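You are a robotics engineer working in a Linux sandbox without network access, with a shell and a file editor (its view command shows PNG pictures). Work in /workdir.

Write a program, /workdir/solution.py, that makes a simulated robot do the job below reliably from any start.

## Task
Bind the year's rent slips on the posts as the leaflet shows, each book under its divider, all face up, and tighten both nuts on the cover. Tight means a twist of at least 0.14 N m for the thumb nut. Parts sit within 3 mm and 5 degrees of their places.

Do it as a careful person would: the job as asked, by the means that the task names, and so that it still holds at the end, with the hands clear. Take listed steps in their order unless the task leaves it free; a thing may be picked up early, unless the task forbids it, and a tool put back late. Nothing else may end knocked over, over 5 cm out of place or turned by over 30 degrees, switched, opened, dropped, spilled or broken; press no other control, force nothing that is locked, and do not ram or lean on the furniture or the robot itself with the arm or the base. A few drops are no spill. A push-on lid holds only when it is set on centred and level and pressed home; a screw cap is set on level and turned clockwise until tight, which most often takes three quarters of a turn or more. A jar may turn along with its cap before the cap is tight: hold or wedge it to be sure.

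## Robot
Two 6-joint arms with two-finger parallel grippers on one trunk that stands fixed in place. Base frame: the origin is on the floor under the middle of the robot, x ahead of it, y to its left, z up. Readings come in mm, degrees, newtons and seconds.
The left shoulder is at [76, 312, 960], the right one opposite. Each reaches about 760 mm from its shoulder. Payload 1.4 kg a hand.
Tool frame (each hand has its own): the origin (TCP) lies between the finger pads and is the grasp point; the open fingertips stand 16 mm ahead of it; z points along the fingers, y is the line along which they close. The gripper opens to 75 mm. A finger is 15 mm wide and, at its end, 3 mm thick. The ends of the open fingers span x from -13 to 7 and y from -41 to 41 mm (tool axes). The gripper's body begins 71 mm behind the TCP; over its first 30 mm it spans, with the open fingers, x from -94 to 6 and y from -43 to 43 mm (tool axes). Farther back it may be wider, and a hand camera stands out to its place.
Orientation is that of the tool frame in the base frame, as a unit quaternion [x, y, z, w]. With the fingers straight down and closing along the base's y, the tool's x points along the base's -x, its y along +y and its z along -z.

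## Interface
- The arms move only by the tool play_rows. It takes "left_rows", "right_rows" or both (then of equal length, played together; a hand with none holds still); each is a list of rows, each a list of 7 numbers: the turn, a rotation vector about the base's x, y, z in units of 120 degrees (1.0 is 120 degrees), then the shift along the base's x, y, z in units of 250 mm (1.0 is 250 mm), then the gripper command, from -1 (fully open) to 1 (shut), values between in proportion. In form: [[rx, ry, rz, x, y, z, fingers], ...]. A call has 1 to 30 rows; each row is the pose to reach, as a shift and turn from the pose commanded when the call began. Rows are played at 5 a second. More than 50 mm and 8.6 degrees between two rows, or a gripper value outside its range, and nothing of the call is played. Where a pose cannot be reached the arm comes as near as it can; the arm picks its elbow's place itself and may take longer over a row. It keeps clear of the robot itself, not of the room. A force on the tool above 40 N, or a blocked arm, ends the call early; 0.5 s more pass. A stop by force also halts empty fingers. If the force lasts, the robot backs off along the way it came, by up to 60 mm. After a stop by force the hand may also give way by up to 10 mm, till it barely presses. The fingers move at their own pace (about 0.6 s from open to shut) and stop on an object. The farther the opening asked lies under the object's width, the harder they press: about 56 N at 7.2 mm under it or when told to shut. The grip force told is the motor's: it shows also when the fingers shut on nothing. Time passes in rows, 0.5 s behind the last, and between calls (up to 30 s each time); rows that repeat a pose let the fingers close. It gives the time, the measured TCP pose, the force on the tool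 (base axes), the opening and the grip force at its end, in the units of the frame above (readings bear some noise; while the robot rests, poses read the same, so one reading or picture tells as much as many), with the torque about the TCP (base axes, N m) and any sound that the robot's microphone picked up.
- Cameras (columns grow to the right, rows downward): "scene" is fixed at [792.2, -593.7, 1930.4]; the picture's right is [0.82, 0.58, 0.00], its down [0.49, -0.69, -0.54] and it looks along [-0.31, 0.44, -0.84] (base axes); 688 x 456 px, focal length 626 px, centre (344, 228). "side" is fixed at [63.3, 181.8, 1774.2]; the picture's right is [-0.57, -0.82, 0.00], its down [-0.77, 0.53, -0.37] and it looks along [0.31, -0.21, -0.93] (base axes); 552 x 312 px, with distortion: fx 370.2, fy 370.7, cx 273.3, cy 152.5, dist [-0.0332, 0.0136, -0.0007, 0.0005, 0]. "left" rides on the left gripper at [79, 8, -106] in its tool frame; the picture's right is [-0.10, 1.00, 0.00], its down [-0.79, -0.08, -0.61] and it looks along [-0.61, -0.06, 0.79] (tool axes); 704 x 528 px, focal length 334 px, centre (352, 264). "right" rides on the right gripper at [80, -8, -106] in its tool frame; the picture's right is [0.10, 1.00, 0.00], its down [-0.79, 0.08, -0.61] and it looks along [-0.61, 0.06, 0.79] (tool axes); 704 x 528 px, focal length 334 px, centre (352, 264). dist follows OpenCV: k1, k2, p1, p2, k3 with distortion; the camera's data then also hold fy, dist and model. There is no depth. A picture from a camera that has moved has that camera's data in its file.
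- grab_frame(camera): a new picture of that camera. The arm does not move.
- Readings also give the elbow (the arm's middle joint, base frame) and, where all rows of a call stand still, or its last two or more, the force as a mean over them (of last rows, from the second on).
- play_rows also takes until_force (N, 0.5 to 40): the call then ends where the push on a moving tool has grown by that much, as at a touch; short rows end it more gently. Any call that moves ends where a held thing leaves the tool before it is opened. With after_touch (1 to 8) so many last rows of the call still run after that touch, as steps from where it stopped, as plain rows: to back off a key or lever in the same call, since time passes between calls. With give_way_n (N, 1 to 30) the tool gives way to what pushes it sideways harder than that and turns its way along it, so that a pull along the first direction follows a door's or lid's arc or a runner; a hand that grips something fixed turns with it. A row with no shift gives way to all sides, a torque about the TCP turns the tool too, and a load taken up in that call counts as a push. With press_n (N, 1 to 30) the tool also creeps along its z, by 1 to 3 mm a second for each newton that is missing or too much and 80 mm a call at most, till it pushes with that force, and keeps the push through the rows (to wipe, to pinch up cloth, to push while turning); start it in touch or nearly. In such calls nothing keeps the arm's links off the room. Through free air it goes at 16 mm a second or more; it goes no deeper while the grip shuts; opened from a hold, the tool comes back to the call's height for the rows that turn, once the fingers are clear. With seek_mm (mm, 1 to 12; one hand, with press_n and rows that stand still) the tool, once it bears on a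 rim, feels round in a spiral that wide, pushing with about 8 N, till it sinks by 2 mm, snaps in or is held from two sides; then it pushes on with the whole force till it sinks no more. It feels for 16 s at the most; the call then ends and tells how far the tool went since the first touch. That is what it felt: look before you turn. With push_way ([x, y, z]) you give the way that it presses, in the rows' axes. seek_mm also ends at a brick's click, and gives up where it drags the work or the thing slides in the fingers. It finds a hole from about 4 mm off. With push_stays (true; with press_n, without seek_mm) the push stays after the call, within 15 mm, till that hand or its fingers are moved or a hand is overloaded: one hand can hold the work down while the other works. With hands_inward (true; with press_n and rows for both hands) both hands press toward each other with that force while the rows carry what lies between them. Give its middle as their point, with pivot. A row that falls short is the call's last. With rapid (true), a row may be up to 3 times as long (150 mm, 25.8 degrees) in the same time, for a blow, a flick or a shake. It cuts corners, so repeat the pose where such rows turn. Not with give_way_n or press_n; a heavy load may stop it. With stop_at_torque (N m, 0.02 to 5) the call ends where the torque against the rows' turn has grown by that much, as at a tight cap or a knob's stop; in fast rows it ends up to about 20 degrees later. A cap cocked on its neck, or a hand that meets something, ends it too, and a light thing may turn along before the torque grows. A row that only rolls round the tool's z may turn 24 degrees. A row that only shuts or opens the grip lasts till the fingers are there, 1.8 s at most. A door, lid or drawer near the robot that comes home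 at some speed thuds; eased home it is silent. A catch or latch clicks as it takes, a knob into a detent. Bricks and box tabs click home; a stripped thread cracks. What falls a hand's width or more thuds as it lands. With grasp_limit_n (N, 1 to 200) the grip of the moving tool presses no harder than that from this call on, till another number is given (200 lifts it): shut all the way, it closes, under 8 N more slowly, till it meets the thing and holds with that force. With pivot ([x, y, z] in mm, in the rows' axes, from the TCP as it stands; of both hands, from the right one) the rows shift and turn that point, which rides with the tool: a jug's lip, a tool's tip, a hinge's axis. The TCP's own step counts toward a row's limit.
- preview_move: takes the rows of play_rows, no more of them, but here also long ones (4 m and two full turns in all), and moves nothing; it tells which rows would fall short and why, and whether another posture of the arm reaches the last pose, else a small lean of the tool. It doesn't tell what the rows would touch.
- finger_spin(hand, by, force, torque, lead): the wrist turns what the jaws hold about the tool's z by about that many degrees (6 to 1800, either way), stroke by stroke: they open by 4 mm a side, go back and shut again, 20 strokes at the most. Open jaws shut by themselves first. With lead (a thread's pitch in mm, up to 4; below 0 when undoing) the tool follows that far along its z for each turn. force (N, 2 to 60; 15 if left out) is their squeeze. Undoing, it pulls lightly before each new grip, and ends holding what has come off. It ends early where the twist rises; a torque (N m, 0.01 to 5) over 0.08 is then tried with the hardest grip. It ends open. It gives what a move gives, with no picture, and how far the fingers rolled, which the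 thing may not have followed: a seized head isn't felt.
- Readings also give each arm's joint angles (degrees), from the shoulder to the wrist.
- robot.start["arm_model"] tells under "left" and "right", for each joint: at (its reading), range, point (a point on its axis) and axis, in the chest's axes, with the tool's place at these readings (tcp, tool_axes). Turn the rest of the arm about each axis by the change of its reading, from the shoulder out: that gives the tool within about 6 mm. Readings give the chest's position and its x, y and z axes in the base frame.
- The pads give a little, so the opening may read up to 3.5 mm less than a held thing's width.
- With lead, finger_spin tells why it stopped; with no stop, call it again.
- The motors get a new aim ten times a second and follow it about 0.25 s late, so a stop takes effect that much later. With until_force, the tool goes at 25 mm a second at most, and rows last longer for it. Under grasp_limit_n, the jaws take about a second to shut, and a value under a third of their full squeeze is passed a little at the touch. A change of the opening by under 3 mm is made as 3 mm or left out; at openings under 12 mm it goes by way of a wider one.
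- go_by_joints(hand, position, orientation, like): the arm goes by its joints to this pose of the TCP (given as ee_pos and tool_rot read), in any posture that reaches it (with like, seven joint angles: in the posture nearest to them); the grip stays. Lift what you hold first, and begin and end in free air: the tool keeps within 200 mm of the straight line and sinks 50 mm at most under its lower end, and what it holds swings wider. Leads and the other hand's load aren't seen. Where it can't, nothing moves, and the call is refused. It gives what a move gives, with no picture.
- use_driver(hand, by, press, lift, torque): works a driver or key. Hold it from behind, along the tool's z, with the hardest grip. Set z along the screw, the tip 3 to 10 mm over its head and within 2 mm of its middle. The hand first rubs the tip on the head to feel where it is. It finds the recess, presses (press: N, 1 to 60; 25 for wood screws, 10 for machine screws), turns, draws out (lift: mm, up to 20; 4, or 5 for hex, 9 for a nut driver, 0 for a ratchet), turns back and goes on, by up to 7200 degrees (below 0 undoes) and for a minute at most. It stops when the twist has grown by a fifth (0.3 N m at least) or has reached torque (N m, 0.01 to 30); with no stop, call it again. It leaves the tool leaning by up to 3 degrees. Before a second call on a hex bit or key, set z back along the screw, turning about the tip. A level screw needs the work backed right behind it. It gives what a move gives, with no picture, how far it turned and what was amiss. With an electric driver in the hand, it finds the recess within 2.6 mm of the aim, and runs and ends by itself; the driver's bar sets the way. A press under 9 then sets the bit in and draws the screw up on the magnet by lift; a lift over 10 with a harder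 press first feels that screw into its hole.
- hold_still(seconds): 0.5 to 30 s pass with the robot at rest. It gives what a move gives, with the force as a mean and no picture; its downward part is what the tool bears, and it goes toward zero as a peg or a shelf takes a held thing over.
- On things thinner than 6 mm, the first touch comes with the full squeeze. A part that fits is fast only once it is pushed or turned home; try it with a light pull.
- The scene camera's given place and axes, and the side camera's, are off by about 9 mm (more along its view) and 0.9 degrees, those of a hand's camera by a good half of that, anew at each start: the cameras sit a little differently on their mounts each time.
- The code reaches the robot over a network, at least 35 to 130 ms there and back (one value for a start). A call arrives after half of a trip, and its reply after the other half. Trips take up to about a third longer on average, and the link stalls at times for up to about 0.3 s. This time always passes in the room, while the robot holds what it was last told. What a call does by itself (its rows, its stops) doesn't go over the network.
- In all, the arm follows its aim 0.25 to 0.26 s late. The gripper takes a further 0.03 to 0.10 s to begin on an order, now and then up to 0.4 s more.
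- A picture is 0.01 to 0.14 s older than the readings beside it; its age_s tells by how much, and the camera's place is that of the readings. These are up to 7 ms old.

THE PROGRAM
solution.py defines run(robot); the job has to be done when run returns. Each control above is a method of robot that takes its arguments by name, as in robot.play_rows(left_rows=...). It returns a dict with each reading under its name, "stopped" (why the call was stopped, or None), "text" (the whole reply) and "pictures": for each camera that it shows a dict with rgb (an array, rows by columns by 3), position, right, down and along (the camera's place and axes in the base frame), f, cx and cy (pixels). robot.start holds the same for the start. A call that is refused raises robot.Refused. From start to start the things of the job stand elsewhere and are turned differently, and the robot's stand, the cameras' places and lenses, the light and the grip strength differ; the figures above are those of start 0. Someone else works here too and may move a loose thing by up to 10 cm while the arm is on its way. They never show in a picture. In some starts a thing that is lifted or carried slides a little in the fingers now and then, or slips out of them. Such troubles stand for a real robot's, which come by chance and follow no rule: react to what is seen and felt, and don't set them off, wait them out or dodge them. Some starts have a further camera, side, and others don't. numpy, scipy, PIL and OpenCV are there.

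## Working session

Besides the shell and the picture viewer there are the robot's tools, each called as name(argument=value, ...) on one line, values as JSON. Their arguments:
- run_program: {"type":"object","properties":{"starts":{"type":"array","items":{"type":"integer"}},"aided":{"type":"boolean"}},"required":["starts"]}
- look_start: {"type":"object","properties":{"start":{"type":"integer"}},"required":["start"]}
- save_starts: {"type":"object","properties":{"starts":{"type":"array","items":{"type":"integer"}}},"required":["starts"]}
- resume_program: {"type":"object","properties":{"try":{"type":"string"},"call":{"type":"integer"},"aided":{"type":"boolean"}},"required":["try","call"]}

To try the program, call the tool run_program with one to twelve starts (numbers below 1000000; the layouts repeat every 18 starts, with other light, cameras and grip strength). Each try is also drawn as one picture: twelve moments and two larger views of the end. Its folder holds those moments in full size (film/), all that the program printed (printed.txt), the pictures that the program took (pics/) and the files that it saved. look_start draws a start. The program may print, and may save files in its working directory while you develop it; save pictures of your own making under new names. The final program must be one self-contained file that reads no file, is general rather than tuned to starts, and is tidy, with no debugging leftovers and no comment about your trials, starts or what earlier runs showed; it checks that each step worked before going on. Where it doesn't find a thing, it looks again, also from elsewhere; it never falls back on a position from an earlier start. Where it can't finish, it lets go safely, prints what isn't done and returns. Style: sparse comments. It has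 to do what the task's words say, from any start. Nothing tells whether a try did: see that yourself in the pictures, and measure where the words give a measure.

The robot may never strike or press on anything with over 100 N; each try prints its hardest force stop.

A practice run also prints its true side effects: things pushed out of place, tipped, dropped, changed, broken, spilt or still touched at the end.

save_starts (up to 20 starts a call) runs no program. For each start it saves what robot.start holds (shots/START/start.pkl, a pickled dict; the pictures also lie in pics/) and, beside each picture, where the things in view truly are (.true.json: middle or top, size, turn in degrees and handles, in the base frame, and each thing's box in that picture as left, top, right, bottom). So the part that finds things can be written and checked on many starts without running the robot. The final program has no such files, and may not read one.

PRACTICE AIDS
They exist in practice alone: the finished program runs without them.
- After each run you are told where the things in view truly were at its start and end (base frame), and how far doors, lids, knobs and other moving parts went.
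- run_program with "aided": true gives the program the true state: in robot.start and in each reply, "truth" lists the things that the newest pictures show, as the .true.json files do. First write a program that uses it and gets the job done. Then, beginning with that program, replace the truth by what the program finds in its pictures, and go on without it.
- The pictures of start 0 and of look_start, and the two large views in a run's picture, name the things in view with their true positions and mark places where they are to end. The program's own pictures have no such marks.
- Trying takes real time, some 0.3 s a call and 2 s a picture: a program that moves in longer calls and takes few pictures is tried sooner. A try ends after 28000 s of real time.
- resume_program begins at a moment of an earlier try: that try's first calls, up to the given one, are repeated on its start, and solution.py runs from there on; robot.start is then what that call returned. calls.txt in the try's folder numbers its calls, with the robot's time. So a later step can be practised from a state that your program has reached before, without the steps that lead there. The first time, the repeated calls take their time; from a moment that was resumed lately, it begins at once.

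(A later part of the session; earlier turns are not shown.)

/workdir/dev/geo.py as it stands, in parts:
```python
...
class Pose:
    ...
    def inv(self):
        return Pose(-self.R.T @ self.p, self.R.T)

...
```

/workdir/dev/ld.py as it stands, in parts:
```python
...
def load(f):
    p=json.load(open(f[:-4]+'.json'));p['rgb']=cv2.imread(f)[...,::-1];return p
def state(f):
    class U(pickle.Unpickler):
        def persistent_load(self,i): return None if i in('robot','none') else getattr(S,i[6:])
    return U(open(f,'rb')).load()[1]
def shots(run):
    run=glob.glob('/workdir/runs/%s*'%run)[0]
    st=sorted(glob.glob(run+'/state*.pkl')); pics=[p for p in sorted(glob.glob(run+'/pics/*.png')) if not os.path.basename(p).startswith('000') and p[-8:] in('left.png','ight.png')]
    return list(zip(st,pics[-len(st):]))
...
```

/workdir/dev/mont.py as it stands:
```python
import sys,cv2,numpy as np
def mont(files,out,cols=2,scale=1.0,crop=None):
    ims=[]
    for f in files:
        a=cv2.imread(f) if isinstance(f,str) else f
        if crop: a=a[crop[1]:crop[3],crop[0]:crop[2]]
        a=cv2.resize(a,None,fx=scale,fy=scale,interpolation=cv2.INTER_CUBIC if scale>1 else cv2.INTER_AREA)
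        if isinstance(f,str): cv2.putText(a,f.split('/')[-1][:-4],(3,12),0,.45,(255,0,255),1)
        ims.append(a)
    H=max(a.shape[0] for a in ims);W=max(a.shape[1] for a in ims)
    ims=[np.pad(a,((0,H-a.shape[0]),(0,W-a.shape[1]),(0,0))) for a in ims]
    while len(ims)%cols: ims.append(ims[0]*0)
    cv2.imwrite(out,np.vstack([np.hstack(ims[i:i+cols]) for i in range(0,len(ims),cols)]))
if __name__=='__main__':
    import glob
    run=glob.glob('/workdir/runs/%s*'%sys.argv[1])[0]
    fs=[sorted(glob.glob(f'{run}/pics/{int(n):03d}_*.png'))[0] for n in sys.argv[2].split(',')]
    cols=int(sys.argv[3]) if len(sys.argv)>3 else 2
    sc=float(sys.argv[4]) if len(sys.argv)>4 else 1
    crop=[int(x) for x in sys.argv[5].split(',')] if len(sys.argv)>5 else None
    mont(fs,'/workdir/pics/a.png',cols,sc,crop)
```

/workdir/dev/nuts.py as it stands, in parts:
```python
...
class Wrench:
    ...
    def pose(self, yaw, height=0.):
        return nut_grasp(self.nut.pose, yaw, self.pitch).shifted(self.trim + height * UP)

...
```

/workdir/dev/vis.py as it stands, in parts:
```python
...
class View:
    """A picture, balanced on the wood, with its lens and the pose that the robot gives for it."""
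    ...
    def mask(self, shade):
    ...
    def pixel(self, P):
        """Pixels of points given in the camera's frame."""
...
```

```bash
cd /workdir && cat dev/plates.py dev/nuts.py dev/job.py dev/dbg.py
```

```text
from carry import *

DEPTH = {'book': 13., 'divider': 9.5, 'cover': 11.}


def plate_grasps(plate, rough):
    """Grasps across a plate's width, in its frame, easiest first; rough ones trade a firm seat for reach."""
    grasps = []
    for lean in (0, 3, 6, 9) if rough else (0, 3):
        for skew in range(-25, 26, 5) if rough else (0,):
            for pitch in range(-40, 21, 5):
                for along in (0, -14, 14):
                    effort = 5 * lean + 1.5 * abs(skew) + .4 * abs(pitch + 5) + 2.5 * max(-20 - pitch, 0) + .3 * abs(along)
                    grasps += [(effort, lean, flip + skew, pitch, along) for flip in (90, -90)]
    for effort, lean, yaw, pitch, along in sorted(grasps):
        yield effort, lean, tips_at([0, along, -DEPTH[plate.kind]], rot([0, -lean, 0]) @ facing(yaw, pitch))


def choose_grasp(desk, plate, start, goal, rough=False):
    """The cost, hand and grasp that take a plate most easily from start to goal."""
    best = np.inf, None, None
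    for effort, lean, grasp in plate_grasps(plate, rough):
        if effort > best[0]:
            break
        holds = [squared(plate, grasp)] + [grasp] * (not rough)
        for hand in desk.hands:
            cost = effort + 3 * (hand is not desk.working) + 1.5 * strain(hand, start @ grasp, (start @ grasp).shifted(25 * UP))
            if cost < best[0]:
                ends = [(goal @ g).shifted(h * UP) for g in holds for h in ((0, 25) if rough else (-50, 25))]
                cost += (1.5 if rough else 7) * strain(hand, *ends)
            if cost < best[0]:
                lift = lift_to_clear(desk, plate, start @ grasp, DEPTH[plate.kind] - 1.9 - .45 * lean)
                cost += np.inf if lift is None else .5 * lift + 3 * max(lift + 7 - DEPTH[plate.kind], 0)
                if cost < best[0]:
                    best = cost, hand, grasp.shifted(lift * UP)
    return best


def plate_spots(desk, plate):
    """Places to lay a plate for a while: free rests and, for a book, the bare board beside the binder."""
    beds = [r.pose for r in desk.free_rests]
    if plate.kind == 'book' and len(beds) < 3:
        beds += [desk.binder.pose @ Pose([-8, y, -BASE_THICK], rz(turn)) for y in (-120, 120) for turn in (90, -90)]
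    return [bed.shifted(plate.thick * UP) for bed in beds if not desk.blocked(bed(grid(-34, 34, -66, 66)) + UP, plate)]


def entry_pose(desk, thing):
    return desk.binder.pose @ Pose([0, 0, POST_HEIGHT + thing.thick])


def plan_plate(desk, plate):
    """The hand and grasp for a plate, and where to lay it first if the posts cannot be reached with that grasp."""
    entry = entry_pose(desk, plate)
    best = *choose_grasp(desk, plate, plate.pose, entry), None
    if best[0] > 50:
        onward = sorted(((choose_grasp(desk, plate, s, entry)[0], s) for s in plate_spots(desk, plate)), key=lambda o: o[0])
        for later, spot in onward:
            if later + 40 < best[0]:
                cost, hand, grasp = choose_grasp(desk, plate, plate.pose, spot, True)
                best = min(best, (40 + later + .3 * cost, hand, grasp, spot), key=lambda b: b[0])
    if best[1] is None:
        raise Unfinished(f'the {plate.name} is out of reach')
    log(plate.name, best[0], best[1].name, pr(best[2]), best[3] and best[3].p)
    return best[1:]


def seat_pose(desk, plate):
    return desk.binder.pose @ Pose([0, 0, sum(p.thick for p in desk.stack) + plate.thick])


def thread_plate(desk, hand, plate):
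    """Threads the held plate on the posts, lowers it and lets it drop the last bit."""
    way = Descent(desk, hand, entry_pose(desk, plate), HOLES)
    way.enter(1.5)
    seat = seat_pose(desk, plate)
    tips = hand.held.inv(np.concatenate([TIPS + [0, side * HALF[0], 0] for side in (-1, 1)]))[:, 2].min()
    stop = seat.p[2] - way.entry.p[2] + max(-tips - plate.thick, 0) + 1.5
    for _ in range(10):
        goal, lag = way.z - way.miss[:, 2].mean() + stop, 0
        while way.z > goal and lag < 9:
            lag = way.to(max(way.z - 16, goal), 2.5)
        if way.look()[:, 2].mean() < stop + 3.5:
            break
        if lag > 9:
            way.to(way.z + lag + 3)
            way.line = way.line.shifted(-2.5 * unit(way.miss.mean(0) * [1, 1, 0]))
            way.look()
    hand.release()
    plate.pose, plate.give, plate.ways = seat, 1., FLAT
    hand.rise(CLEAR + 10)


def seated(desk, hand, plate):
    """Checks that the plate lies flat on top of the stack, and adds it to the stack if so."""
    seat = seat_pose(desk, plate)
    plate.pose, plate.give, plate.ways = seat, 1., plate.askew
    desk.stack.append(plate)
    fit = desk.observe(hand, [plate])
    off = np.linalg.norm(plate.pose(plate.corners) - seat(plate.corners), axis=1).max()
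    log('placed', plate.name, fit and fit.support(plate), pr(seat.inv @ plate.pose), off)
    if fit and fit.support(plate)[1] > .6 and off < 4:
        plate.pose, plate.ways = Pose([*plate.pose.p[:2], seat.p[2]], rz(plate.pose.yaw)), FLAT
        return True
    desk.stack.pop()
    plate.pose = None
    return False


def stack_plate(desk, plate):
    """One attempt to get a plate on the stack, or a step nearer to it."""
    if plate.pose is None:
        desk.locate(plate)
        if norm(plate.pose.p - seat_pose(desk, plate).p) < 4:
            return seated(desk, desk.working, plate)
    hand, grasp, spot = plan_plate(desk, plate)
    if not pick(desk, hand, plate, grasp):
        return False
    if spot is not None:
        put_down(desk, hand, spot)
        return False
    thread_plate(desk, hand, plate)
    return seated(desk, hand, plate)
from plates import *

TIGHT = .36
SLIDES_ON = 4.5


def nut_grasp(pose, yaw, pitch, depth=3.5):
    """The tool's pose with the fingertips past the middle of a nut's disc; slanting ones hold it near their low corner."""
    ahead = np.interp(pitch, (-35, -15, 10, 30), (3.5, 0, 0, -4.5))
    return tips_at(pose(Nut.middle) + rz(yaw) @ [ahead, 0, -depth], facing(yaw, pitch))


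def stroke(hand, top, pitch):
    """The first and last yaw of the longest clockwise turn that a hand can make round a nut."""
    best, run = [], []
    for yaw in hand.heading(top.p) + np.arange(120, -121, -6):
        pose = nut_grasp(top, yaw, pitch)
        fits = hand.slack(pose) > 7 and hand.slack(pose.shifted(12 * UP)) > 5
        run = run + [yaw] if fits else []
        best = max(best, run, key=len)
    return (best[0], best[-1]) if best else (0., 0.)


def turner(desk, top):
    """The hand and pitch that turn a nut at this place best."""
    def worth(option):
        first, last = stroke(option[0], top, option[1])
        return min(first - last, 200) - 2.5 * abs(option[1] + 15) + 10 * (option[0] is desk.working)
    return max(((hand, pitch) for hand in desk.hands for pitch in range(-15, -36, -5)), key=worth)


def resting(nut, point, R):
    """The pose of a nut that is turned by R and touches a level surface, its middle over a point of it."""
    return Pose(point - np.r_[(R @ nut.middle)[:2], (nut.corners @ R[2]).min()], R)


def find_nut(desk, nut):
    """Looks at a nut from close by; with nothing to lean on, it lies flat or stands on its rim."""
    desk.locate(nut)
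    eye, middle, tilt = desk.working.camera.p, nut.pose(nut.middle), nut.pose.tilt
    floor = BOARD_Z if (np.abs(desk.board.pose.inv(middle)[:2]) < [160, 330]).all() else TABLE_Z
    below = np.array([*middle[:2], floor + 1])
    if abs(tilt - 90) > 70 or not desk.blocked(below + grid(-14, 14, -14, 14), nut):
        tilt = 90 * round(tilt / 90)
    R = rz(bearing(nut.pose.R[:, 2])) @ rot([0, tilt, 0])
    height = resting(nut, floor * UP, R)(nut.middle)[2]
    if middle[2] < height + 5 or not desk.blocked(below[None], nut):
        middle = eye + (middle - eye) * (height - eye[2]) / (middle[2] - eye[2])
    nut.pose, nut.ways = Pose(middle - R @ nut.middle, R), nut.askew if tilt % 90 else FLAT if tilt == 90 else nut.level


def nut_spots(desk, nut):
    """Free points on the half of the board that is nearer to the robot."""
    spots = desk.board.pose([(x, y, 0) for x in (-108, -54, 0) for y in (157, -157, 79, -79, 235, -235)])
    return [s for s in spots if not desk.blocked(s + grid(-24, 24, -24, 24) + UP, nut)]


def nut_takes(desk, nut, hand, pitch):
    """The costs, yaws and poses of the tool with which a hand can take a nut at a pitch."""
    axis, depth = nut.pose.R[:, 2], nut.pose(nut.middle)[2] - nut.pose(nut.corners)[:, 2].min() - 1
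    if abs(axis[2]) > .99:
        tries = [(yaw, 0) for yaw in range(-180, 180, 10)]
    else:
        tries = [(bearing(axis) + turn, aside) for turn in (0, 180, -15, 15, 165, 195) for aside in (0, 5.5, -5.5)]
    for yaw, aside in tries:
        pose = nut_grasp(nut.pose, yaw, pitch, depth).shifted(rz(bearing(axis)) @ [aside, 0, 0])
        cost = 1.5 * strain(hand, pose, pose.shifted(25 * UP)) + 40 * abs(axis @ pose.R[:, 1]) + 2 * abs(aside)
        lift = lift_to_clear(desk, nut, pose, depth - 2) if cost < np.inf else None
        if lift is not None:
            pose = pose.shifted(lift * UP)
            tight = sum(lift_to_clear(desk, nut, pose.shifted([x, y, 0]), 0) is None for x in (-4, 4) for y in (-4, 4))
            yield cost + 6 * tight + 25 * lift / depth, yaw, pose


def plan_nut(desk, nut, entry):
    """The cost, hand and grasp that take an upright nut to a post, and the nut's pose there."""
    best = np.inf, None, None, None
    for hand in desk.hands:
        for pitch in sorted(range(-40, 11, 5), key=lambda p: abs(p + 12)):
            end, end_yaw = min((7 * strain(hand, pose, pose.shifted(25 * UP)) + abs(turn) / 13, hand.heading(entry.p) + turn)
                               for turn in range(-90, 91, 15) for pose in [nut_grasp(entry, hand.heading(entry.p) + turn, pitch)])
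            effort = end + .6 * abs(pitch + 12) + 1.5 * max(-25 - pitch, 0) + 5 * (hand is not desk.working)
            for cost, yaw, pose in nut_takes(desk, nut, hand, pitch) if effort < best[0] else ():
                cost += effort + abs(wrap(yaw - end_yaw)) / 30
                if cost < best[0]:
                    best = cost, hand, nut.pose.inv @ pose, Pose(entry.p, rz(end_yaw - yaw) @ nut.pose.R)
    return best


def tumble_cost(tilt):
    """A nut that is let go at a tilt falls upright, or comes to stand on its rim, or stays on its head."""
    return .3 * tilt if tilt < 50 else 100 + 3 * abs(tilt - 90) if tilt < 110 else 220 + .5 * (180 - tilt)


def nut_drop(desk, nut, hand, pitch):
    """The cost, the point and the tool's orientation with which a hand best lets a nut go at a pitch."""
    options = []
    for spot in nut_spots(desk, nut):
        for yaw in range(-120, 121, 30) if norm(spot - nut.pose.p) > 30 else ():
            pose = tips_at(spot + 3 * UP, facing(yaw, pitch))
            cost = 3 * strain(hand, pose, pose.shifted(25 * UP)) + abs(yaw) / 10 + norm(spot - desk.binder.pose.p) / 20
            options.append((cost, spot, pose))
    for cost, spot, pose in sorted(options, key=lambda o: o[0]):
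        if cost < np.inf and lift_to_clear(desk, nut, pose.shifted(-2 * UP), 0) is not None:
            return cost, spot, pose.R
    return np.inf, None, None


def shift_nut(desk, nut):
    """Moves a nut to a handy place, and on the way tips it as far toward upright as the wrist allows."""
    best, pitches = (np.inf,), range(-50, 31, 8)
    for hand in desk.hands:
        takes = [(cost + .1 * abs(pitch) + 1.5 * max(-10 - pitch, 0), pose) for pitch in pitches[3:]
                 for cost, _, pose in nut_takes(desk, nut, hand, pitch)]
        for pitch in pitches if takes else ():
            tool = facing(0, pitch)
            cost, pose = min(((cost + tumble_cost(angle(tool @ pose.R.T @ nut.pose.R[:, 2], UP)), pose)
                              for cost, pose in takes), key=lambda t: t[0])
            if cost < best[0]:
                drop, spot, R = nut_drop(desk, nut, hand, pitch)
                best = min(best, (cost + drop + .1 * abs(pitch + 10), hand, pose, spot, R), key=lambda b: b[0])
    if best[0] == np.inf:
        raise Mishap('no grasp on a nut was found')
    _, hand, pose, spot, R = best
    log('shift', best[0], hand.name, pr(pose), spot, angle(R @ pose.R.T @ nut.pose.R[:, 2], UP))
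    if pick(desk, hand, nut, nut.pose.inv @ pose):
        put_down(desk, hand, resting(nut, spot, R @ hand.held.R))


def set_nut(desk, nut, hole):
    """One attempt to get a nut on a post, or a step nearer to it."""
    find_nut(desk, nut)
    entry = entry_pose(desk, nut) @ Pose(hole)
    cost, hand, grasp, goal = plan_nut(desk, nut, entry) if nut.pose.tilt < 1 else [np.inf] * 4
    if cost > 100:
        shift_nut(desk, nut)
        return False
    log('nut', cost, hand.name, pr(grasp))
    if not pick(desk, hand, nut, grasp):
        return False
    way = Descent(desk, hand, goal, np.zeros((1, 3)))
    way.enter(2.5)
    hand.release()
    nut.pose, nut.give, nut.ways = entry.shifted(-SLIDES_ON * UP), 1., np.array([.1, .1, .3, 0, 0, 0])
    hand.glide(hand.pose.shifted(18 * UP), step=8)
    return True


class Wrench:
    """Turns a nut on its post, stroke by stroke."""

    def __init__(self, desk, nut):
        self.desk, self.nut = desk, nut
        self.hand, self.pitch = turner(desk, nut.pose)
        self.first, self.last = stroke(self.hand, nut.pose, self.pitch)
        self.yaw, self.trim = self.first - 24, np.zeros(3)
        log('wrench', self.hand.name, self.pitch, self.first, self.last)
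        if self.first - self.last < 40:
            raise Unfinished('a post is out of reach')
        arrived = desk.working is self.hand and norm(self.hand.pose.p - nut.pose.p) < 40
        desk.use(self.hand)
        self.hand.opening = nut.opening
        self.hand.travel(self.pose(self.yaw, 14), nut.pose.p[2] + 18 if arrived else CLEAR + 10)
        desk.observe(self.hand)

    def pose(self, yaw, height=0.):
        return nut_grasp(self.nut.pose, yaw, self.pitch).shifted(self.trim + height * UP)

    @property
    def gap(self):
        """How far the nut still is from the cover."""
        return self.nut.pose.p[2] - self.nut.thick - self.desk.stack[-1].pose.p[2]

    def take(self):
        """Swings back with open fingers and grips the nut anew."""
        hand, nut = self.hand, self.nut
        for attempt in range(6):
            yaws = np.linspace(self.yaw, self.first - 8, int((self.first - self.yaw) / 20) + 2)
            poses = [self.pose(yaw, 9) for yaw in yaws] + [self.pose(self.first - 1.2 * h, h) for h in (5, 3, 1.5, 0)]
            hand.follow([hand.joints(p) for p in poses], rapid=True)
            before = hand.pose.p
            fit = self.desk.observe(hand, [nut])
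            if fit and fit.support(nut)[1] < .4:
                nut.pose = None
                raise Mishap('a nut came off its post')
            goal = nut_grasp(nut.pose, self.first, self.pitch)
            off = hand.pose.p - goal.p
            across = (off * [1, 1, 0]) @ goal.R[:, :2]
            log('take', across, off[2], self.gap, fit and fit.support(nut), self.trim)
            self.trim = np.clip(self.trim - .7 * (before - goal.p), -8, 8)
            self.yaw = self.first - 24
            if (np.abs(across) < [2.5, 2 + .3 * attempt]).all() and abs(off[2]) < 2.5:
                self.yaw, self.start = self.first, hand.pose.shifted(-across[1] * goal.R[:, 1])
                return
        raise Mishap('the fingers did not get round a nut')

    def turn(self, to, step, **options):
        """Turns on to a yaw; gives the twist that is then felt."""
        yaws = np.linspace(self.yaw, to, int((self.yaw - to) / step) + 2)[1:]
        poses = [self.start.turned([0, 0, yaw - self.first], self.nut.pose.p).shifted((yaw - self.first) / 360 * UP)
                 for yaw in yaws]
        self.hand.follow([self.hand.joints(p) for p in poses], **options)
        self.yaw = self.first + wrap((self.hand.pose @ self.start.inv).yaw + 150) - 150
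        log('turn', self.yaw, self.hand.gap, self.hand.reply[self.hand.name + '_torque'], self.hand.reply[self.hand.name + '_wrist_force'])
        return self.hand.reply[self.hand.name + '_torque'][2]

    def run_down(self):
        """One light stroke; tells whether it met resistance."""
        self.take()
        self.hand.grip(0, grasp_limit_n=26)
        self.turn(self.last, 12, rapid=True, stop_at_torque=.15)
        stopped = self.hand.reply['stopped']
        self.hand.grip(self.nut.opening)
        self.nut.pose = self.nut.pose.shifted(-min((self.first - self.yaw) / 360, max(self.gap, 0)) * UP)
        return bool(stopped)

    def snug(self):
        """Turns in small steps with a hard grip; tells whether the twist showed the nut to be tight."""
        self.take()
        self.hand.grip(0, grasp_limit_n=45)
        twists = [0.]
        while min(twists[-2:]) < TIGHT and self.yaw > max(self.last, self.first - 70) + 6 and self.hand.gap > 15:
            twists.append(self.turn(self.yaw - 6, 3))
        self.hand.grip(self.nut.opening)
        return min(twists[-2:]) >= TIGHT and self.gap < 1.5


def tighten(desk, nut):
    wrench = Wrench(desk, nut)
    for _ in range(int(8 * 360 / (wrench.first - wrench.last)) + 3):
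        if wrench.run_down() and wrench.gap < 2 and wrench.snug():
            wrench.hand.rise(CLEAR + 10)
            return True
    raise Mishap('a nut did not come tight')
from nuts import *


def free_hands(desk):
    """Lays down what a hand still holds, and takes the hand up."""
    hand = desk.working
    if hand is None:
        return
    load = hand.load
    if load is not None and hand.gap > load.width - 12:
        if load in desk.plates:
            spots = plate_spots(desk, load)
        else:
            spots = [resting(load, s, (hand.pose @ hand.held).R) for s in nut_spots(desk, load)]
        spot = min(spots, key=lambda s: strain(hand, s @ hand.held.inv) + norm(s.p - hand.pose.p) / 100, default=None)
        if spot is not None:
            try:
                return put_down(desk, hand, spot)
            except Mishap:
                pass
    if hand.load is not None:
        hand.load.pose = None
        hand.release()
    elif hand.opening == 0:
        hand.grip(min(hand.gap + 15, OPEN))
    hand.rise(CLEAR + 10)


def persist(desk, step, *args):
    """Repeats a step until it reports success."""
    for _ in range(20):
        try:
            if step(desk, *args):
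                return
        except Mishap as mishap:
            print(f'Trying again: {mishap}.')
            free_hands(desk)
    raise Unfinished('a step kept failing')


def fasten(desk, nut, hole):
    post = desk.binder.pose(hole)
    if nut.pose is None or norm(nut.pose.p[:2] - post[:2]) > 3:
        if not set_nut(desk, nut, hole):
            return False
    return tighten(desk, nut)


def run(robot):
    robot = trace('robot', robot)
    desk, tight = trace('desk', Desk(robot)), 0
    try:
        if desk.binder.pose is None:
            desk.survey()
        for plate in desk.plates[len(desk.stack):]:
            persist(desk, stack_plate, plate)
            trace('save', desk)
        for nut, hole in zip(desk.nuts, HOLES):
            persist(desk, fasten, nut, hole)
            trace('save', desk)
        for nut, hole in zip(desk.nuts, HOLES):
            persist(desk, fasten, nut, hole)
            tight += 1
    except (Unfinished, robot.Refused) as why:
        left = [f'stacking the {p.name}' for p in desk.plates[len(desk.stack):]] + [f'tightening {2 - tight} of the nuts']
        print(f'Stopped: {why}. Not done: {", ".join(left)}.')
        free_hands(desk)
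    if desk.working is not None:
        desk.park(desk.working)
import pickle,sys,io,glob,re
np.set_printoptions(precision=1,suppress=True,linewidth=200,sign=' ')
CALLS=[0]; SEEN={}; RESUME=None; TRUTH=[None]
def pr(p): return '%s%s'%(p.p,rotvec(p.R))
class Proxy:
    def __init__(self,robot):
        self._r=robot; self.start=robot.start; self.Refused=robot.Refused
        if RESUME: self.start=pickle.load(open('/workdir/shots/%s/start.pkl'%glob.glob('/workdir/runs/%s*'%RESUME[0])[0].split('start')[-1],'rb'))
    def __getattr__(self,n):
        f=getattr(self._r,n)
        def g(**k):
            CALLS[0]+=1; r=f(**k); SEEN['t']=r.get('time',SEEN.get('t'))
            if r.get('truth'): TRUTH[0]=r['truth']
            t=r['text']; i=t.find('sound')
            if i>=0: log('SOUND',t[i:i+60].split('\n')[0])
            x=[l for l in t.split('\n') if l.strip() and not re.match(r'(stops so far|time|left_|right_|chest|camera|age_s|(left|right) joints allow)',l)]
            if x and n!='grab_frame': log('TEXT',' '.join(x)[:260])
            return r
        return g
class _P(pickle.Pickler):
    def persistent_id(self,o):
        if isinstance(o,Proxy): return 'robot'
        if isinstance(o,(View,Fit)): return 'none'
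        if isinstance(o,type) and globals().get(o.__name__) is o and o.__module__==__name__: return 'class:'+o.__name__
def save(obj,name):
    with open(name+'.pkl','wb') as f: _P(f).dump((CALLS[0],obj))
def restore(robot,run,name):
    class U(pickle.Unpickler):
        def persistent_load(self,i): return robot if i=='robot' else None if i=='none' else globals()[i[6:]]
    CALLS[0],obj=U(open(glob.glob('/workdir/runs/%s*/%s.pkl'%(run,name))[0],'rb')).load()
    return obj
def trace(tag,x):
    if tag=='robot': SEEN['robot']=Proxy(x); return SEEN['robot']
    if tag=='desk' and RESUME:
        d=restore(SEEN['robot'],*RESUME)
        for new,old in zip([x,*x.hands],[d,*d.hands]):
            for k,v in vars(new).items(): vars(old).setdefault(k,v)
        SEEN['done']=[n for n in d.nuts if n.pose is not None and n.pose.p[2]>790 and len(d.stack)==9 and 'at' in RESUME[1]]; return d
    if tag=='save': save(x,'at%03d'%CALLS[0]); log('SAVED t=%.0f'%SEEN.get('t',0))
    SEEN[tag]=x; return x
def snap(view,fits):
    im=np.clip(view.img,0,255).astype('u1')[...,::-1].copy()
    im[view.hidden>0]=(im[view.hidden>0]*.85+np.array([25,0,0])).astype('u1')
    for f in fits:
      if f is not None and len(f.points):
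        for (u,v),g in zip(view.pixel(f.cam.inv(f.points)),f.good): cv2.circle(im,(int(u*8),int(v*8)),6,(255,255,0) if g else (255,0,255),-1,cv2.LINE_AA,3)
    cv2.imwrite('d%03d.jpg'%CALLS[0],im)
_observe=Desk.observe
def observe(self,hand,*a,**k):
    SEEN['inhand']=None
    r=_observe(self,hand,*a,**k); f,g=SEEN['fit'],SEEN['inhand']; snap(hand.view,(f,g)); save(self,'state%03d'%CALLS[0])
    log('  see n=%d sh=%.2f err=%s'%(f.count,f.share,str(hand.error)+('' if r else ' FAIL')),'' if g is None else 'held %.2f %s'%(g.share,pr(hand.held)))
    return r
Desk.observe=observe
def log(*a):
    with open('log.txt','a') as f: print(CALLS[0],*['%.2f'%x if isinstance(x,float) else '(%d %.2f)'%x if isinstance(x,tuple) else x for x in a],file=f)
_fasten=fasten
def fasten(desk,nut,hole):
    if nut in SEEN.get('done',[]): SEEN['done'].remove(nut); return True
    return _fasten(desk,nut,hole)
```

```bash
cd /workdir && ls runs/032_start17/at* runs/032_start8/at*; awk '$1>=330 && $1<=420' runs/032_start17/log.txt | cut -c1-200 | head -130; cat dev/dm.py; cat dev/ld.py
```

```text
runs/032_start17/at036.pkl
runs/032_start17/at066.pkl
runs/032_start17/at089.pkl
runs/032_start17/at115.pkl
runs/032_start17/at145.pkl
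runs/032_start17/at167.pkl
runs/032_start17/at202.pkl
runs/032_start17/at225.pkl
runs/032_start17/at244.pkl
runs/032_start17/at333.pkl
runs/032_start17/at553.pkl
runs/032_start8/at099.pkl
runs/032_start8/at124.pkl
runs/032_start8/at148.pkl
runs/032_start8/at190.pkl
runs/032_start8/at215.pkl
runs/032_start8/at257.pkl
runs/032_start8/at302.pkl
runs/032_start8/at326.pkl
runs/032_start8/at365.pkl
runs/032_start8/at459.pkl
runs/032_start8/at700.pkl
330 turn 123.84 19.50 [-0.06, 0.05, 0.37] [3.3, 2.2, 0.8]
331 turn 120.13 19.50 [-0.01, 0.2, 0.5] [6.3, 4.8, 0.3]
332 TEXT right hand out of reach, approached as far as the arm can: row 1 (row 1: the arm can't take that pose from this posture; short by 0.0 mm and 3.0 degrees)
332 STOP None [0.5, 0.0, 0.2]
333 SAVED t=540
334 AIM [ 1.   1.8  0.1 -1.2  0.4  1. ]
336   see n=307 sh=0.75 err=[ 0.   0.6 -0.6  0.2  0.2  0. ] 
336 inspect nut 36.0 [-181.7 -137.5   -3.2][-52.9 -84.   17.8] 98.71
339   see n=280 sh=0.71 err=[ 1.2  1.1  0.8  0.2  0.8 -0.1] 
339 inspect nut 36.359177 [-184.2 -134.8  -13.1][  1.7 -48.4 -19.2] 48.16
339 shift 47.10 left [260.2 -99.2 751.3][178.3  11.7 -15.6] [ 371.1  195.5  745. ] 13.21
342   see n=151 sh=0.71 err=[ 2.9 -0.   2.8  0.3 -0.3  0.1] 
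342 over nut (25 0.66) [-4.5  0.2  0.3]
344 AIM [ 0.9  0.5  1.1 -0.8  0.6  1.7]
346   see n=186 sh=0.97 err=[ 0.1 -0.3 -3.   0.3  0.4  0.1] 
346 inspect nut 57.253536 [-182.2 -136.2   -4.6][ -9.4 -48.5   4.3] 49.43
346 shift 54.88 left [260.5 -99.8 754.3][178.3  11.2 -15.6] [ 371.1  195.5  745. ] 14.10
348   see n=145 sh=0.71 err=[-0.3 -2.9 -0.1  1.2  0.  -0.5] 
348 over nut (23 0.64) [-0.2  1.4 -1.1]
351   see n=132 sh=0.73 err=[ 1.1 -5.8  0.1  2.1  0.3 -0.1] 
351 inspect nut 58.242424 [-181.1 -138.3   -0.3][ -8.2 -47.2   8.4] 47.90
351 shift 65.23 left [ 256.6 -101.2  748.7][175.5  15.9 -27.8] [ 371.1  195.5  745. ] 18.50
353   see n=121 sh=0.76 err=[ 0.9 -0.3  0.9  0.3 -0.3 -0. ] 
353 over nut (23 0.64) [ 3.7 -1.8 -0. ]
354 TEXT left hand out of reach, approached as far as the arm can: row 4 (row 4: the arm would meet the robot's body; short by 6.0 mm and 1.0 degrees)
354 STOP None [-0.6, 1.5, 1.3]
355   see n=121 sh=0.73 err=[ 2.8  0.2 -0.4  0.2 -0.2  0.2] 
355 over nut (25 0.74) [ 9.7 -1.1  0.6]
357   see n=108 sh=0.84 err=[ 2.8  1.2  0.6  0.4 -0.3  0.1] 
357 pick nut [-1.3 -5.4] 5.62 True (21 0.95)
359   see n=104 sh=0.83 err=[ 3.5  2.   0.1  0.3 -0.4  0.5] 
359 pick nut [-3.4 -6. ] 4.48 True (18 0.86)
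361   see n=118 sh=0.86 err=[ 1.4  0.4 -0.6  0.2 -0.3  0.3] 
361 pick nut [-3.4  1.7] 1.41 True (29 0.97)
363   see n=103 sh=0.77 err=[ 0.9 -0.3 -0.5  0.2 -0.1  0.1] 
363 pick nut [-1.6  4.5] -1.15 True (21 0.81)
365   see n=115 sh=0.80 err=[ 1.4 -0.2 -0.4  0.5 -0.  -0.3] 
365 pick nut [ 4.4  0.4] 0.88 True (26 0.96)
368   see n=139 sh=0.77 err=[ 0.6 -1.4  0.5  0.8  0.2  0. ] 
368 inspect nut 52.414463 [-181.2 -134.6    0.9][ -8.4 -44.1   3.1] 44.85
368 shift 64.26 left [260.  -98.9 751.3][178.4  10.4 -15.6] [ 371.1  195.5  745. ] 11.19
370   see n=148 sh=0.76 err=[ 0.7 -0.7  1.3  0.2 -0.2 -0. ] 
370 over nut (21 0.53) [ 5.4  0.5 -1.2]
371   see n=122 sh=0.80 err=[-0.2 -0.3 -0.4 -0.2 -0.2  0.2] 
371 locate nut 0.49 [264. -98. 757.]
373   see n=128 sh=0.67 err=[ 1.5 -5.   0.9  2.1  0.4 -0.2] 
373 inspect nut 63.0597 [-181.2 -136.3   -1.2][ -8.7 -43.1   6.9] 43.96
373 shift 71.80 left [ 260.2 -100.1  754.3][178.2  12.5 -15.6] [ 371.1  195.5  745. ] 10.76
375   see n=129 sh=0.70 err=[ 0.3 -1.1  0.5 -0.1 -0.2  0.1] 
375 over nut (18 0.51) [ 0.7 -0.6 -0.5]
376   see n=113 sh=0.76 err=[ 0.3 -1.1  0.3 -0.1 -0.3  0.1] 
376 locate nut 0.52 [ 267. -101.  757.]
378   see n=127 sh=0.66 err=[ 1.4 -4.7 -0.3  2.   0.2 -0.2] 
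378 inspect nut 64.01515 [-182.1 -136.7   -5. ][ -7.8 -43.7   6.6] 44.31
378 shift 93.80 left [256.5 -99.1 748.7][175.8  14.1 -27.8] [ 371.1  195.5  745. ] 15.34
380   see n=111 sh=0.74 err=[ 0.6 -0.8  0.1 -0.2 -0.5  0.2] 
380 over nut (16 0.46) [ 0.  0.  0.]
381   see n=99 sh=0.82 err=[ 0.8 -0.5  0.6 -0.1 -0.6  0.2] 
381 locate nut 0.59 [267. -98. 757.]
383   see n=175 sh=0.92 err=[-0.2 -0.4 -2.5  0.   0.1  0.1] 
383 inspect nut 61.134327 [-182.3 -134.7   -5.4][-10.  -43.2   8. ] 44.31
383 shift 64.14 left [260.3 -98.2 751.3][178.4  10.9 -15.6] [ 371.1  195.5  745. ] 10.92
385   see n=142 sh=0.72 err=[ 0.9  0.1  2.3  0.3 -0.2 -0.1] 
385 over nut (21 0.50) [ 0.  0.  0.]
386   see n=127 sh=0.80 err=[ 0.3  0.   1.5  0.3 -0.5 -0. ] 
386 locate nut 0.52 [264. -98. 757.]
388   see n=128 sh=0.67 err=[ 0.8 -2.6 -1.8  1.2  0.2 -0. ] 
388 inspect nut 64.01515 [-181.9 -136.1   -4.5][ -9.3 -43.1   9.7] 44.04
388 shift 71.80 left [260.4 -99.5 754.3][178.   13.6 -15.6] [ 371.1  195.5  745. ] 10.80
390   see n=120 sh=0.61 err=[-0.3 -2.1  0.1  0.3 -0.1 -0. ] 
390 over nut (13 0.33) [ 0.  0.  0.]
391   see n=113 sh=0.72 err=[ 0.1 -2.4  0.6  0.9 -0.2 -0.4] 
391 locate nut 0.51 [ 267. -101.  757.]
393   see n=130 sh=0.69 err=[ 1.6 -4.6  0.2  2.   0.3 -0.2] 
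393 inspect nut 63.0597 [-181.1 -136.1   -1.6][ -7.8 -43.5   4.5] 44.21
393 shift 71.83 left [260.3 -99.8 754.3][178.2  12.5 -15.6] [ 371.1  195.5  745. ] 10.88
395   see n=118 sh=0.64 err=[-0.1 -2.5 -0.2  0.5 -0.1 -0.2] 
395 over nut (18 0.53) [ 1.3  0.3  0.3]
396   see n=112 sh=0.75 err=[-0.6 -1.2 -1.3  0.3 -0.1 -0.1] 
396 locate nut 0.56 [ 267. -101.  757.]
398   see n=133 sh=0.70 err=[ 1.5 -4.9  0.2  2.   0.3 -0.2] 
398 inspect nut 64.01515 [-182.2 -136.7   -5.6][ -7.1 -43.4   5.4] 44.00
398 shift 93.68 left [256.5 -99.1 748.7][175.8  14.4 -27.8] [ 371.1  195.5  745. ] 15.07
400   see n=100 sh=0.63 err=[ 2.6 -1.1  2.7 -0.1  0.3  0.2] 
400 over nut (15 0.44) [ 0.  0.  0.]
401   see n=89 sh=0.74 err=[ 1.6 -1.   1.7  0.  -0.2  0.1] 
401 locate nut 0.63 [267. -98. 757.]
403   see n=163 sh=0.83 err=[-0.1 -0.4 -2.4  0.2 -0.2  0.1] 
403 inspect nut 61.87677 [-183.  -135.5   -7.9][ -8.5 -44.2   6.7] 45.03
403 shift 71.94 left [260.4 -98.5 754.3][178.1  13.2 -15.6] [ 371.1  195.5  745. ] 11.29
405   see n=152 sh=0.75 err=[ 1.4 -0.3  2.7  0.3 -0.4 -0.1] 
405 over nut (28 0.62) [-0.1 -0.1  0.4]
408   see n=127 sh=0.71 err=[ 1.  -4.  -0.3  1.7  0.1 -0.1] 
408 inspect nut 61.231884 [-181.3 -136.    -1.2][ -6.9 -43.7   0.8] 44.26
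408 shift 71.84 left [260.4 -99.9 754.3][178.3  11.3 -15.6] [ 371.1  195.5  745. ] 10.90
410   see n=132 sh=0.69 err=[ 2.1 -3.2  1.5  0.7  0.9 -0.3] 
410 over nut (20 0.53) [ 0.9 -0.3  0.4]
411   see n=115 sh=0.72 err=[ 1.4 -3.1  1.6  0.8  0.8 -0.4] 
411 locate nut 0.56 [ 267. -101.  757.]
413   see n=166 sh=0.88 err=[-0.1 -0.1 -2.8  0.1 -0.   0.2] 
413 inspect nut 62.55842 [-182.3 -135.    -5.6][ -9.  -44.1   5.5] 45.03
413 shift 64.30 left [260.3 -98.5 751.3][178.4  11.1 -15.6] [ 371.1  195.5  745. ] 11.29
415   see n=142 sh=0.74 err=[-0.4 -0.  -0.4 -0.3 -0.2  0.3] 
415 over nut (20 0.49) [ 0.  0.  0.]
416   see n=112 sh=0.72 err=[ 0.8 -2.1  1.   0.5  0.2 -0.2] 
416 locate nut 0.50 [ 267. -101.  757.]
418   see n=130 sh=0.69 err=[ 1.5 -3.9 -0.   1.8  0.6 -0.2] 
418 inspect nut 65.01492 [-181.3 -135.8   -1.2][ -4.7 -43.9  -3.3] 44.18
418 shift 64.13 left [260.  -99.7 751.3][178.2  12.3 -15.6] [ 371.1  195.5  745. ] 10.87
420   see n=145 sh=0.77 err=[-0.1  0.  -0.1 -0.3 -0.1  0.3] 
420 over nut (20 0.50) [ 0.  0.  0.]
import sys,glob; sys.path.insert(0,'/workdir/dev')
from mont import mont
run=sorted(glob.glob('/workdir/runs/%s*'%sys.argv[1]))[0]
a=sys.argv+[None]*3
mont([f'{run}/d{int(n):03d}.jpg' for n in a[2].split(',')],'/workdir/pics/a.png',int(a[3] or 2),float(a[4] or 1),a[5] and [int(x) for x in a[5].split(',')])
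import sys; sys.path[:0]=['/workdir','/workdir/dev']
import importlib,glob,pickle,json,os
import solution as S
from solution import *
sys.path.insert(0,'/workdir')
def load(f):
    p=json.load(open(f[:-4]+'.json'));p['rgb']=cv2.imread(f)[...,::-1];return p
def state(f):
    class U(pickle.Unpickler):
        def persistent_load(self,i): return None if i in('robot','none') else getattr(S,i[6:])
    return U(open(f,'rb')).load()[1]
def shots(run):
    run=glob.glob('/workdir/runs/%s*'%run)[0]
    st=sorted(glob.glob(run+'/state*.pkl')); pics=[p for p in sorted(glob.glob(run+'/pics/*.png')) if not os.path.basename(p).startswith('000') and p[-8:] in('left.png','ight.png')]
    return list(zip(st,pics[-len(st):]))
def draw(view,fits,scale=1):
    im=np.clip(view.img,0,255).astype('u1')[...,::-1].copy()
    im=cv2.resize(im,None,fx=scale,fy=scale,interpolation=cv2.INTER_CUBIC)
    for f in fits:
      if f is not None and len(f.points):
        for (u,v),g in zip((view.pixel(f.cam.inv(f.points))+.5)*scale-.5,f.good): cv2.circle(im,(int(u*8),int(v*8)),8,(255,255,0) if g else (255,0,255),-1,cv2.LINE_AA,3)
    return im
def flat(view,cam,pose,x0,x1,y0,y1,k=8):
    i,j=np.indices((int((x1-x0)*k),int((y1-y0)*k)))
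    P=np.dstack([x1-(i+.5)/k,y1-(j+.5)/k,0*i]); return np.clip(view.at(view.img,view.pixel(cam.inv(pose(P)))),0,255).astype('u1')[...,::-1].copy()
np.set_printoptions(precision=2,suppress=True,linewidth=200,sign=' ')
```

```bash
cd /workdir && python3 dev/dm.py 032_start17 346,370,361,390 2 1
```

```text
(no output)
```

View /workdir/pics/a.png

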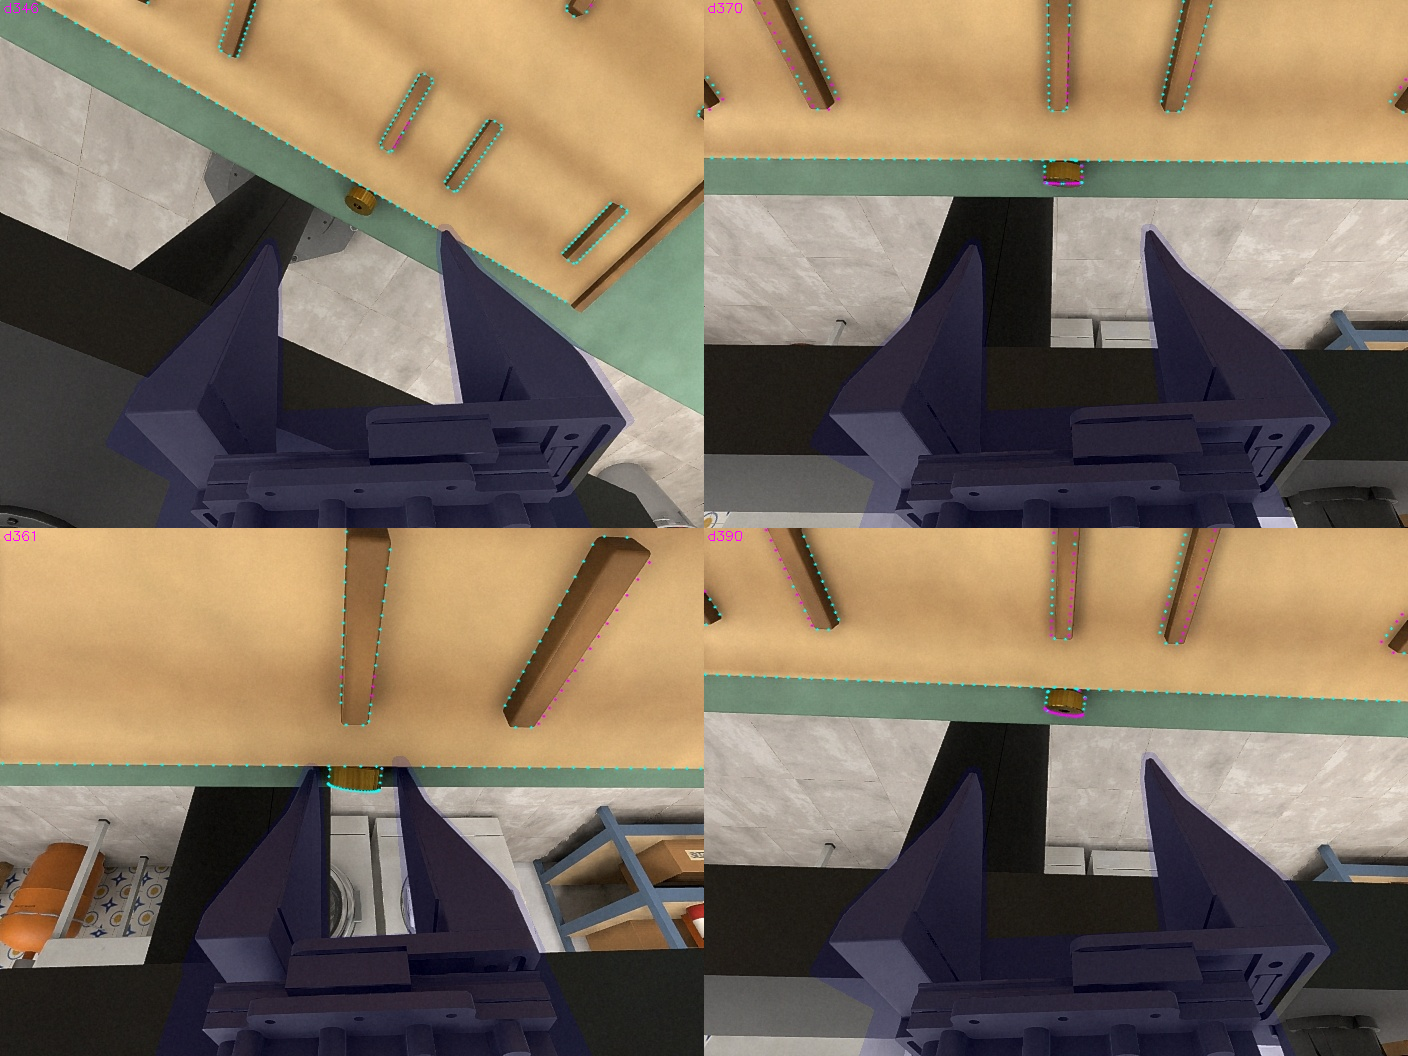

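```bash
cd /workdir && ls runs/032_start17/pics | head -3; ls runs/032_start17/pics | wc -l; cat > dev/t32.py <<'E'
from ld import *
sh=dict((int(s[-7:-4]),(s,p)) for s,p in shots(sys.argv[1]))
out=[]
for n in map(int,sys.argv[2].split(',')):
    s,p=sh[n]; d=state(s); h=d.working; v=View(load(p),h.gain); cam=h.camera
    print(n,p)
    nut=[x for x in d.nuts if x.pose is not None and x.pose.p[2]<790]
    c=nut[0].pose.p if nut else np.array(eval(sys.argv[3]))
    u,w=v.pixel(cam.inv(c)).astype(int)
    sl=np.s_[w-35:w+35,u-45:u+45]
    im=np.clip(v.img,0,255).astype('u1')[...,::-1][sl]
    m=(v.mask('brass')[sl]*255).astype('u1'); b=(v.mask('bore')[sl]*255).astype('u1')
    out.append(cv2.resize(np.vstack([im,np.dstack([m,m,np.maximum(m,b)//2+b//2])]),None,fx=4,fy=4,interpolation=cv2.INTER_NEAREST))
    for r in range(w,w+22,2): print('   ',r,v.H[r,u-6].round(),v.S[r,u-6].round(2),v.V[r,u-6].round(2))
cv2.imwrite('/workdir/pics/a.png',np.hstack(out))
E
cd dev && python3 t32.py 032_start17 370,390,361,348 '[260,-98,745]'
```

```text
000_left.json
000_left.png
000_right.json
458
370 /workdir/runs/032_start17/pics/416_left.png
    182 45.0 0.48 0.23
    184 44.0 0.43 0.3
    186 84.0 0.21 0.35
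    188 133.0 0.19 0.43
    190 134.0 0.21 0.42
    192 138.0 0.21 0.43
    194 135.0 0.2 0.45
    196 108.0 0.15 0.42
    198 39.0 0.09 0.64
    200 30.0 0.12 0.65
    202 31.0 0.12 0.65
390 /workdir/runs/032_start17/pics/437_left.png
    181 45.0 0.47 0.26
    183 42.0 0.44 0.31
    185 58.0 0.32 0.3
    187 123.0 0.18 0.44
    189 133.0 0.22 0.43
    191 135.0 0.24 0.43
    193 129.0 0.21 0.44
    195 117.0 0.16 0.43
    197 63.0 0.06 0.68
    199 36.0 0.09 0.72
    201 32.0 0.1 0.72
361 /workdir/runs/032_start17/pics/407_left.png
    257 39.0 0.81 0.42
    259 38.0 0.74 0.39
    261 35.0 0.32 0.4
    263 31.0 0.1 0.69
    265 30.0 0.11 0.68
    267 32.0 0.1 0.67
    269 28.0 0.11 0.68
    271 31.0 0.11 0.67
    273 25.0 0.11 0.67
    275 28.0 0.12 0.66
    277 30.0 0.12 0.63
348 /workdir/runs/032_start17/pics/393_left.png
    172 46.0 0.56 0.32
    174 57.0 0.38 0.27
    176 71.0 0.31 0.3
    178 115.0 0.18 0.44
    180 138.0 0.21 0.44
    182 135.0 0.22 0.45
    184 133.0 0.22 0.47
    186 136.0 0.21 0.46
    188 123.0 0.18 0.45
    190 66.0 0.08 0.67
    192 32.0 0.11 0.69
```

View /workdir/pics/a.png

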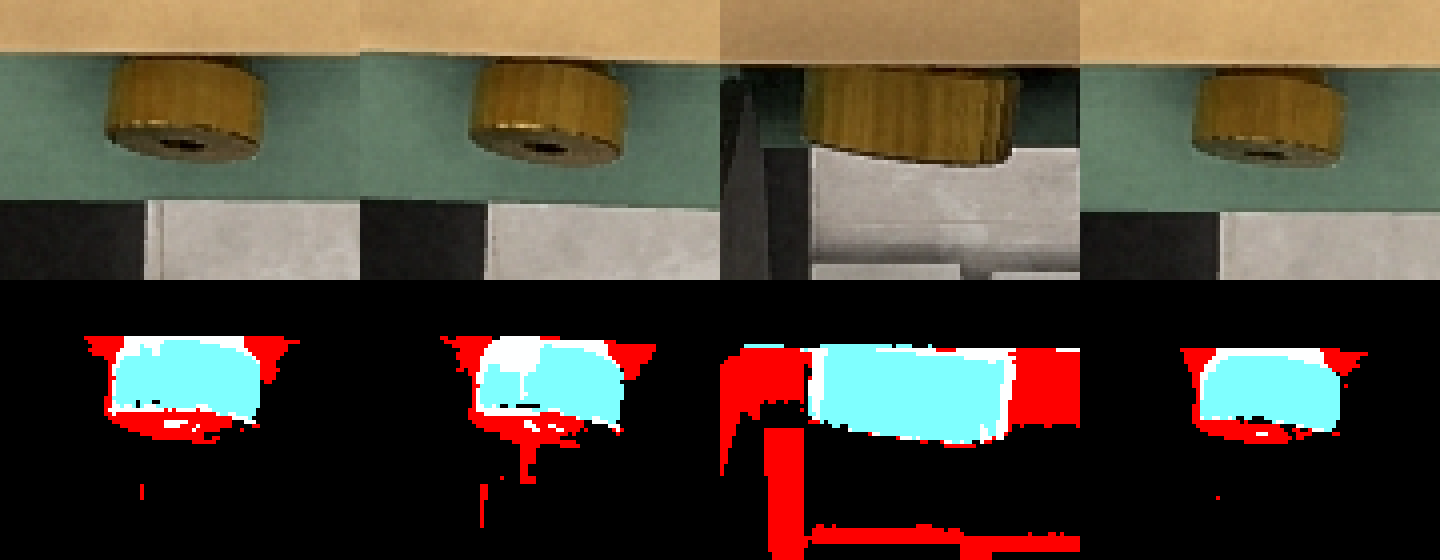

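```bash
cd /workdir && awk '$1>=459 && $1<=590' runs/032_start8/log.txt | cut -c1-170 | grep -v '  see' | head -100
```

```text
459 SAVED t=682
461 inspect nut 61.35211 [-182.8   82.3   -9.8][ -0.5 -40.9   1. ] 40.91
461 shift 41.11 right [ 322.3   13.7  751.3][ -1.3 170.    0.1] [ 391.5 -145.9  745. ] 24.91
463 over nut (63 0.93) [ 1.3  1.5 -4.2]
465 over nut (60 0.94) [ 0.7  1.3 -2.2]
467 pick nut [ 2.  -0.4] 5.41 True (66 1.00)
469 pick nut [-0.1  2.1] 8.32 True (66 0.97)
472 inspect nut 54.914288 [-187.2   79.5    6.3][  6.3 -37.5 -15.3] 37.92
472 nut 36.31 right [ 5.1 -0.2  6.7][-175.1    4.2   38.8]
474 over nut (32 0.52) [-2.8  0.4  0. ]
475 locate nut 0.87 [ 579. -203.  757.]
479 AIM [ 0.1 -1.8  2.8 -1.3  0.2  1. ]
483 locate nut 0.62 [ 333.   22.  757.]
485 inspect nut 54.914288 [-186.6   82.2    7.4][-13.2 -35.7  28.8] 37.62
485 nut 41.36 right [ 5.1  0.4  6.7][174.7   6.5 -38.7]
488 over nut (35 0.56) [-2.7 -0.9  0. ]
490 over nut (29 0.48) [-2.7 -0.9  0. ]
492 pick nut [ 13.8   7.3] 26.41 True (26 0.50)
494 pick nut [ 6.8 -7.9] 3.56 True (20 0.53)
496 pick nut [ 1.4  2.7] 11.71 True (28 0.53)
499 inspect nut 66.057144 [-183.3   75.2   -4.2][  1.1 -14.3  12.4] 14.35
499 nut 66.40 right [ 5.  -1.   6.7][-172.5   17.4   38.2]
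501 over nut (31 0.52) [-5.   1.1  0. ]
502 locate nut 0.90 [ 315.    7.  757.]
504 inspect nut 68.01428 [-181.6   75.6  -10. ][ -2.6 -20.9  15.5] 20.99
504 shift 27.19 right [ 316.9    7.3  747. ][177.9 -20.6   9.3] [ 391.5 -145.9  745. ] 6.86
506 over nut (62 0.94) [ 1.  -0.2 -0.8]
509 inspect nut 64.12857 [-182.2   78.9  -11.9][  3.6 -29.7  -3.4] 29.91
509 shift 29.99 right [ 317.5    9.7  747.7][177.1 -13.5  21.7] [ 391.5 -145.9  745. ] 8.97
511 over nut (60 0.88) [ 3.4  1.8 -1.8]
513 over nut (59 0.89) [ 3.   2.3 -0.7]
516 inspect nut 62.228573 [-182.    74.2   -3.5][  0.6 -29.9   5. ] 29.85
516 shift 29.74 right [ 317.5    6.6  747. ][178.5 -16.    9.4] [ 391.5 -145.9  745. ] 8.92
518 over nut (64 0.97) [ 3.1 -1.2 -3.1]
520 over nut (50 0.86) [ 2.6 -0.5 -2.2]
524 locate nut 0.84 [ 327.    4.  757.]
526 inspect nut 62.060608 [-181.6   72.1    0.9][ -4.  -50.6   4.8] 50.71
526 shift 35.58 left [ 318.2    5.   747. ][-177.7  -22.    -9.3] [ 388.6   12.1  745. ] 11.68
529 over nut (40 0.83) [ 2.4 -1.7 -0.6]
531 over nut (22 0.51) [ 7.8 -0.8 -1.1]
534 inspect nut 54.114937 [-182.5   74.7   -5.4][ -5.9 -49.9  10.4] 50.14
534 shift 44.00 left [ 322.4    6.2  751.3][  0.1 170.   -0. ] [ 388.6   12.1  745. ] 10.14
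536 over nut (63 0.90) [ 1.7 -0.  -1.4]
538 over nut (66 0.94) [ 1.2 -0.2 -2.1]
540 pick nut [ 7.1  1.5] 7.34 True (67 0.99)
542 pick nut [-4.1 -1.2] 12.84 True (60 0.86)
544 pick nut [ 0.7  1.2] 8.13 True (67 0.99)
547 inspect nut 56.7 [-187.    75.5    5.2][  4.9 -49.3 -15.5] 49.33
547 shift 44.75 left [ 316.6    5.7  747.7][-175.8  -20.7  -21.6] [ 388.6   12.1  745. ] 29.75
549 over nut (37 0.82) [ 0.  -0.1 -0.1]
551 over nut (34 0.74) [ 0.   0.1 -0.3]
553 pick nut [-2.  -1.9] 0.91 True (35 0.60)
558 AIM [-0.5  0.5  0.8 -1.6  0.  -0.2]
567 inspect nut 70.0 [-109.7   78.9    5.8][ 0.3 -0.4 -5.9] 0.56
567 nut 27.16 left [ 1.2 -5.   6.7][-127.7  100.    28.3]
569 over nut (70 1.00) [-0.5 -0.3  0. ]
571 over nut (68 1.00) [-0.2  0.   0. ]
573 pick nut [ 3.  -1.6] -0.06 True (66 1.00)
575 pick nut [-0.9  2. ] 0.02 True (66 1.00)
582 z 5 [-2.9 -2.4  4.5] [-0.7  0.1  0.4]
584 z 5 [-0.5 -0.5  3.2] [-1.5  0.2 -0.1]
586 z -5 [ 0.   0.2 -3.6] [-1.2  0.  -0.1]
588 wrench right -25 96.84 -29.16
```

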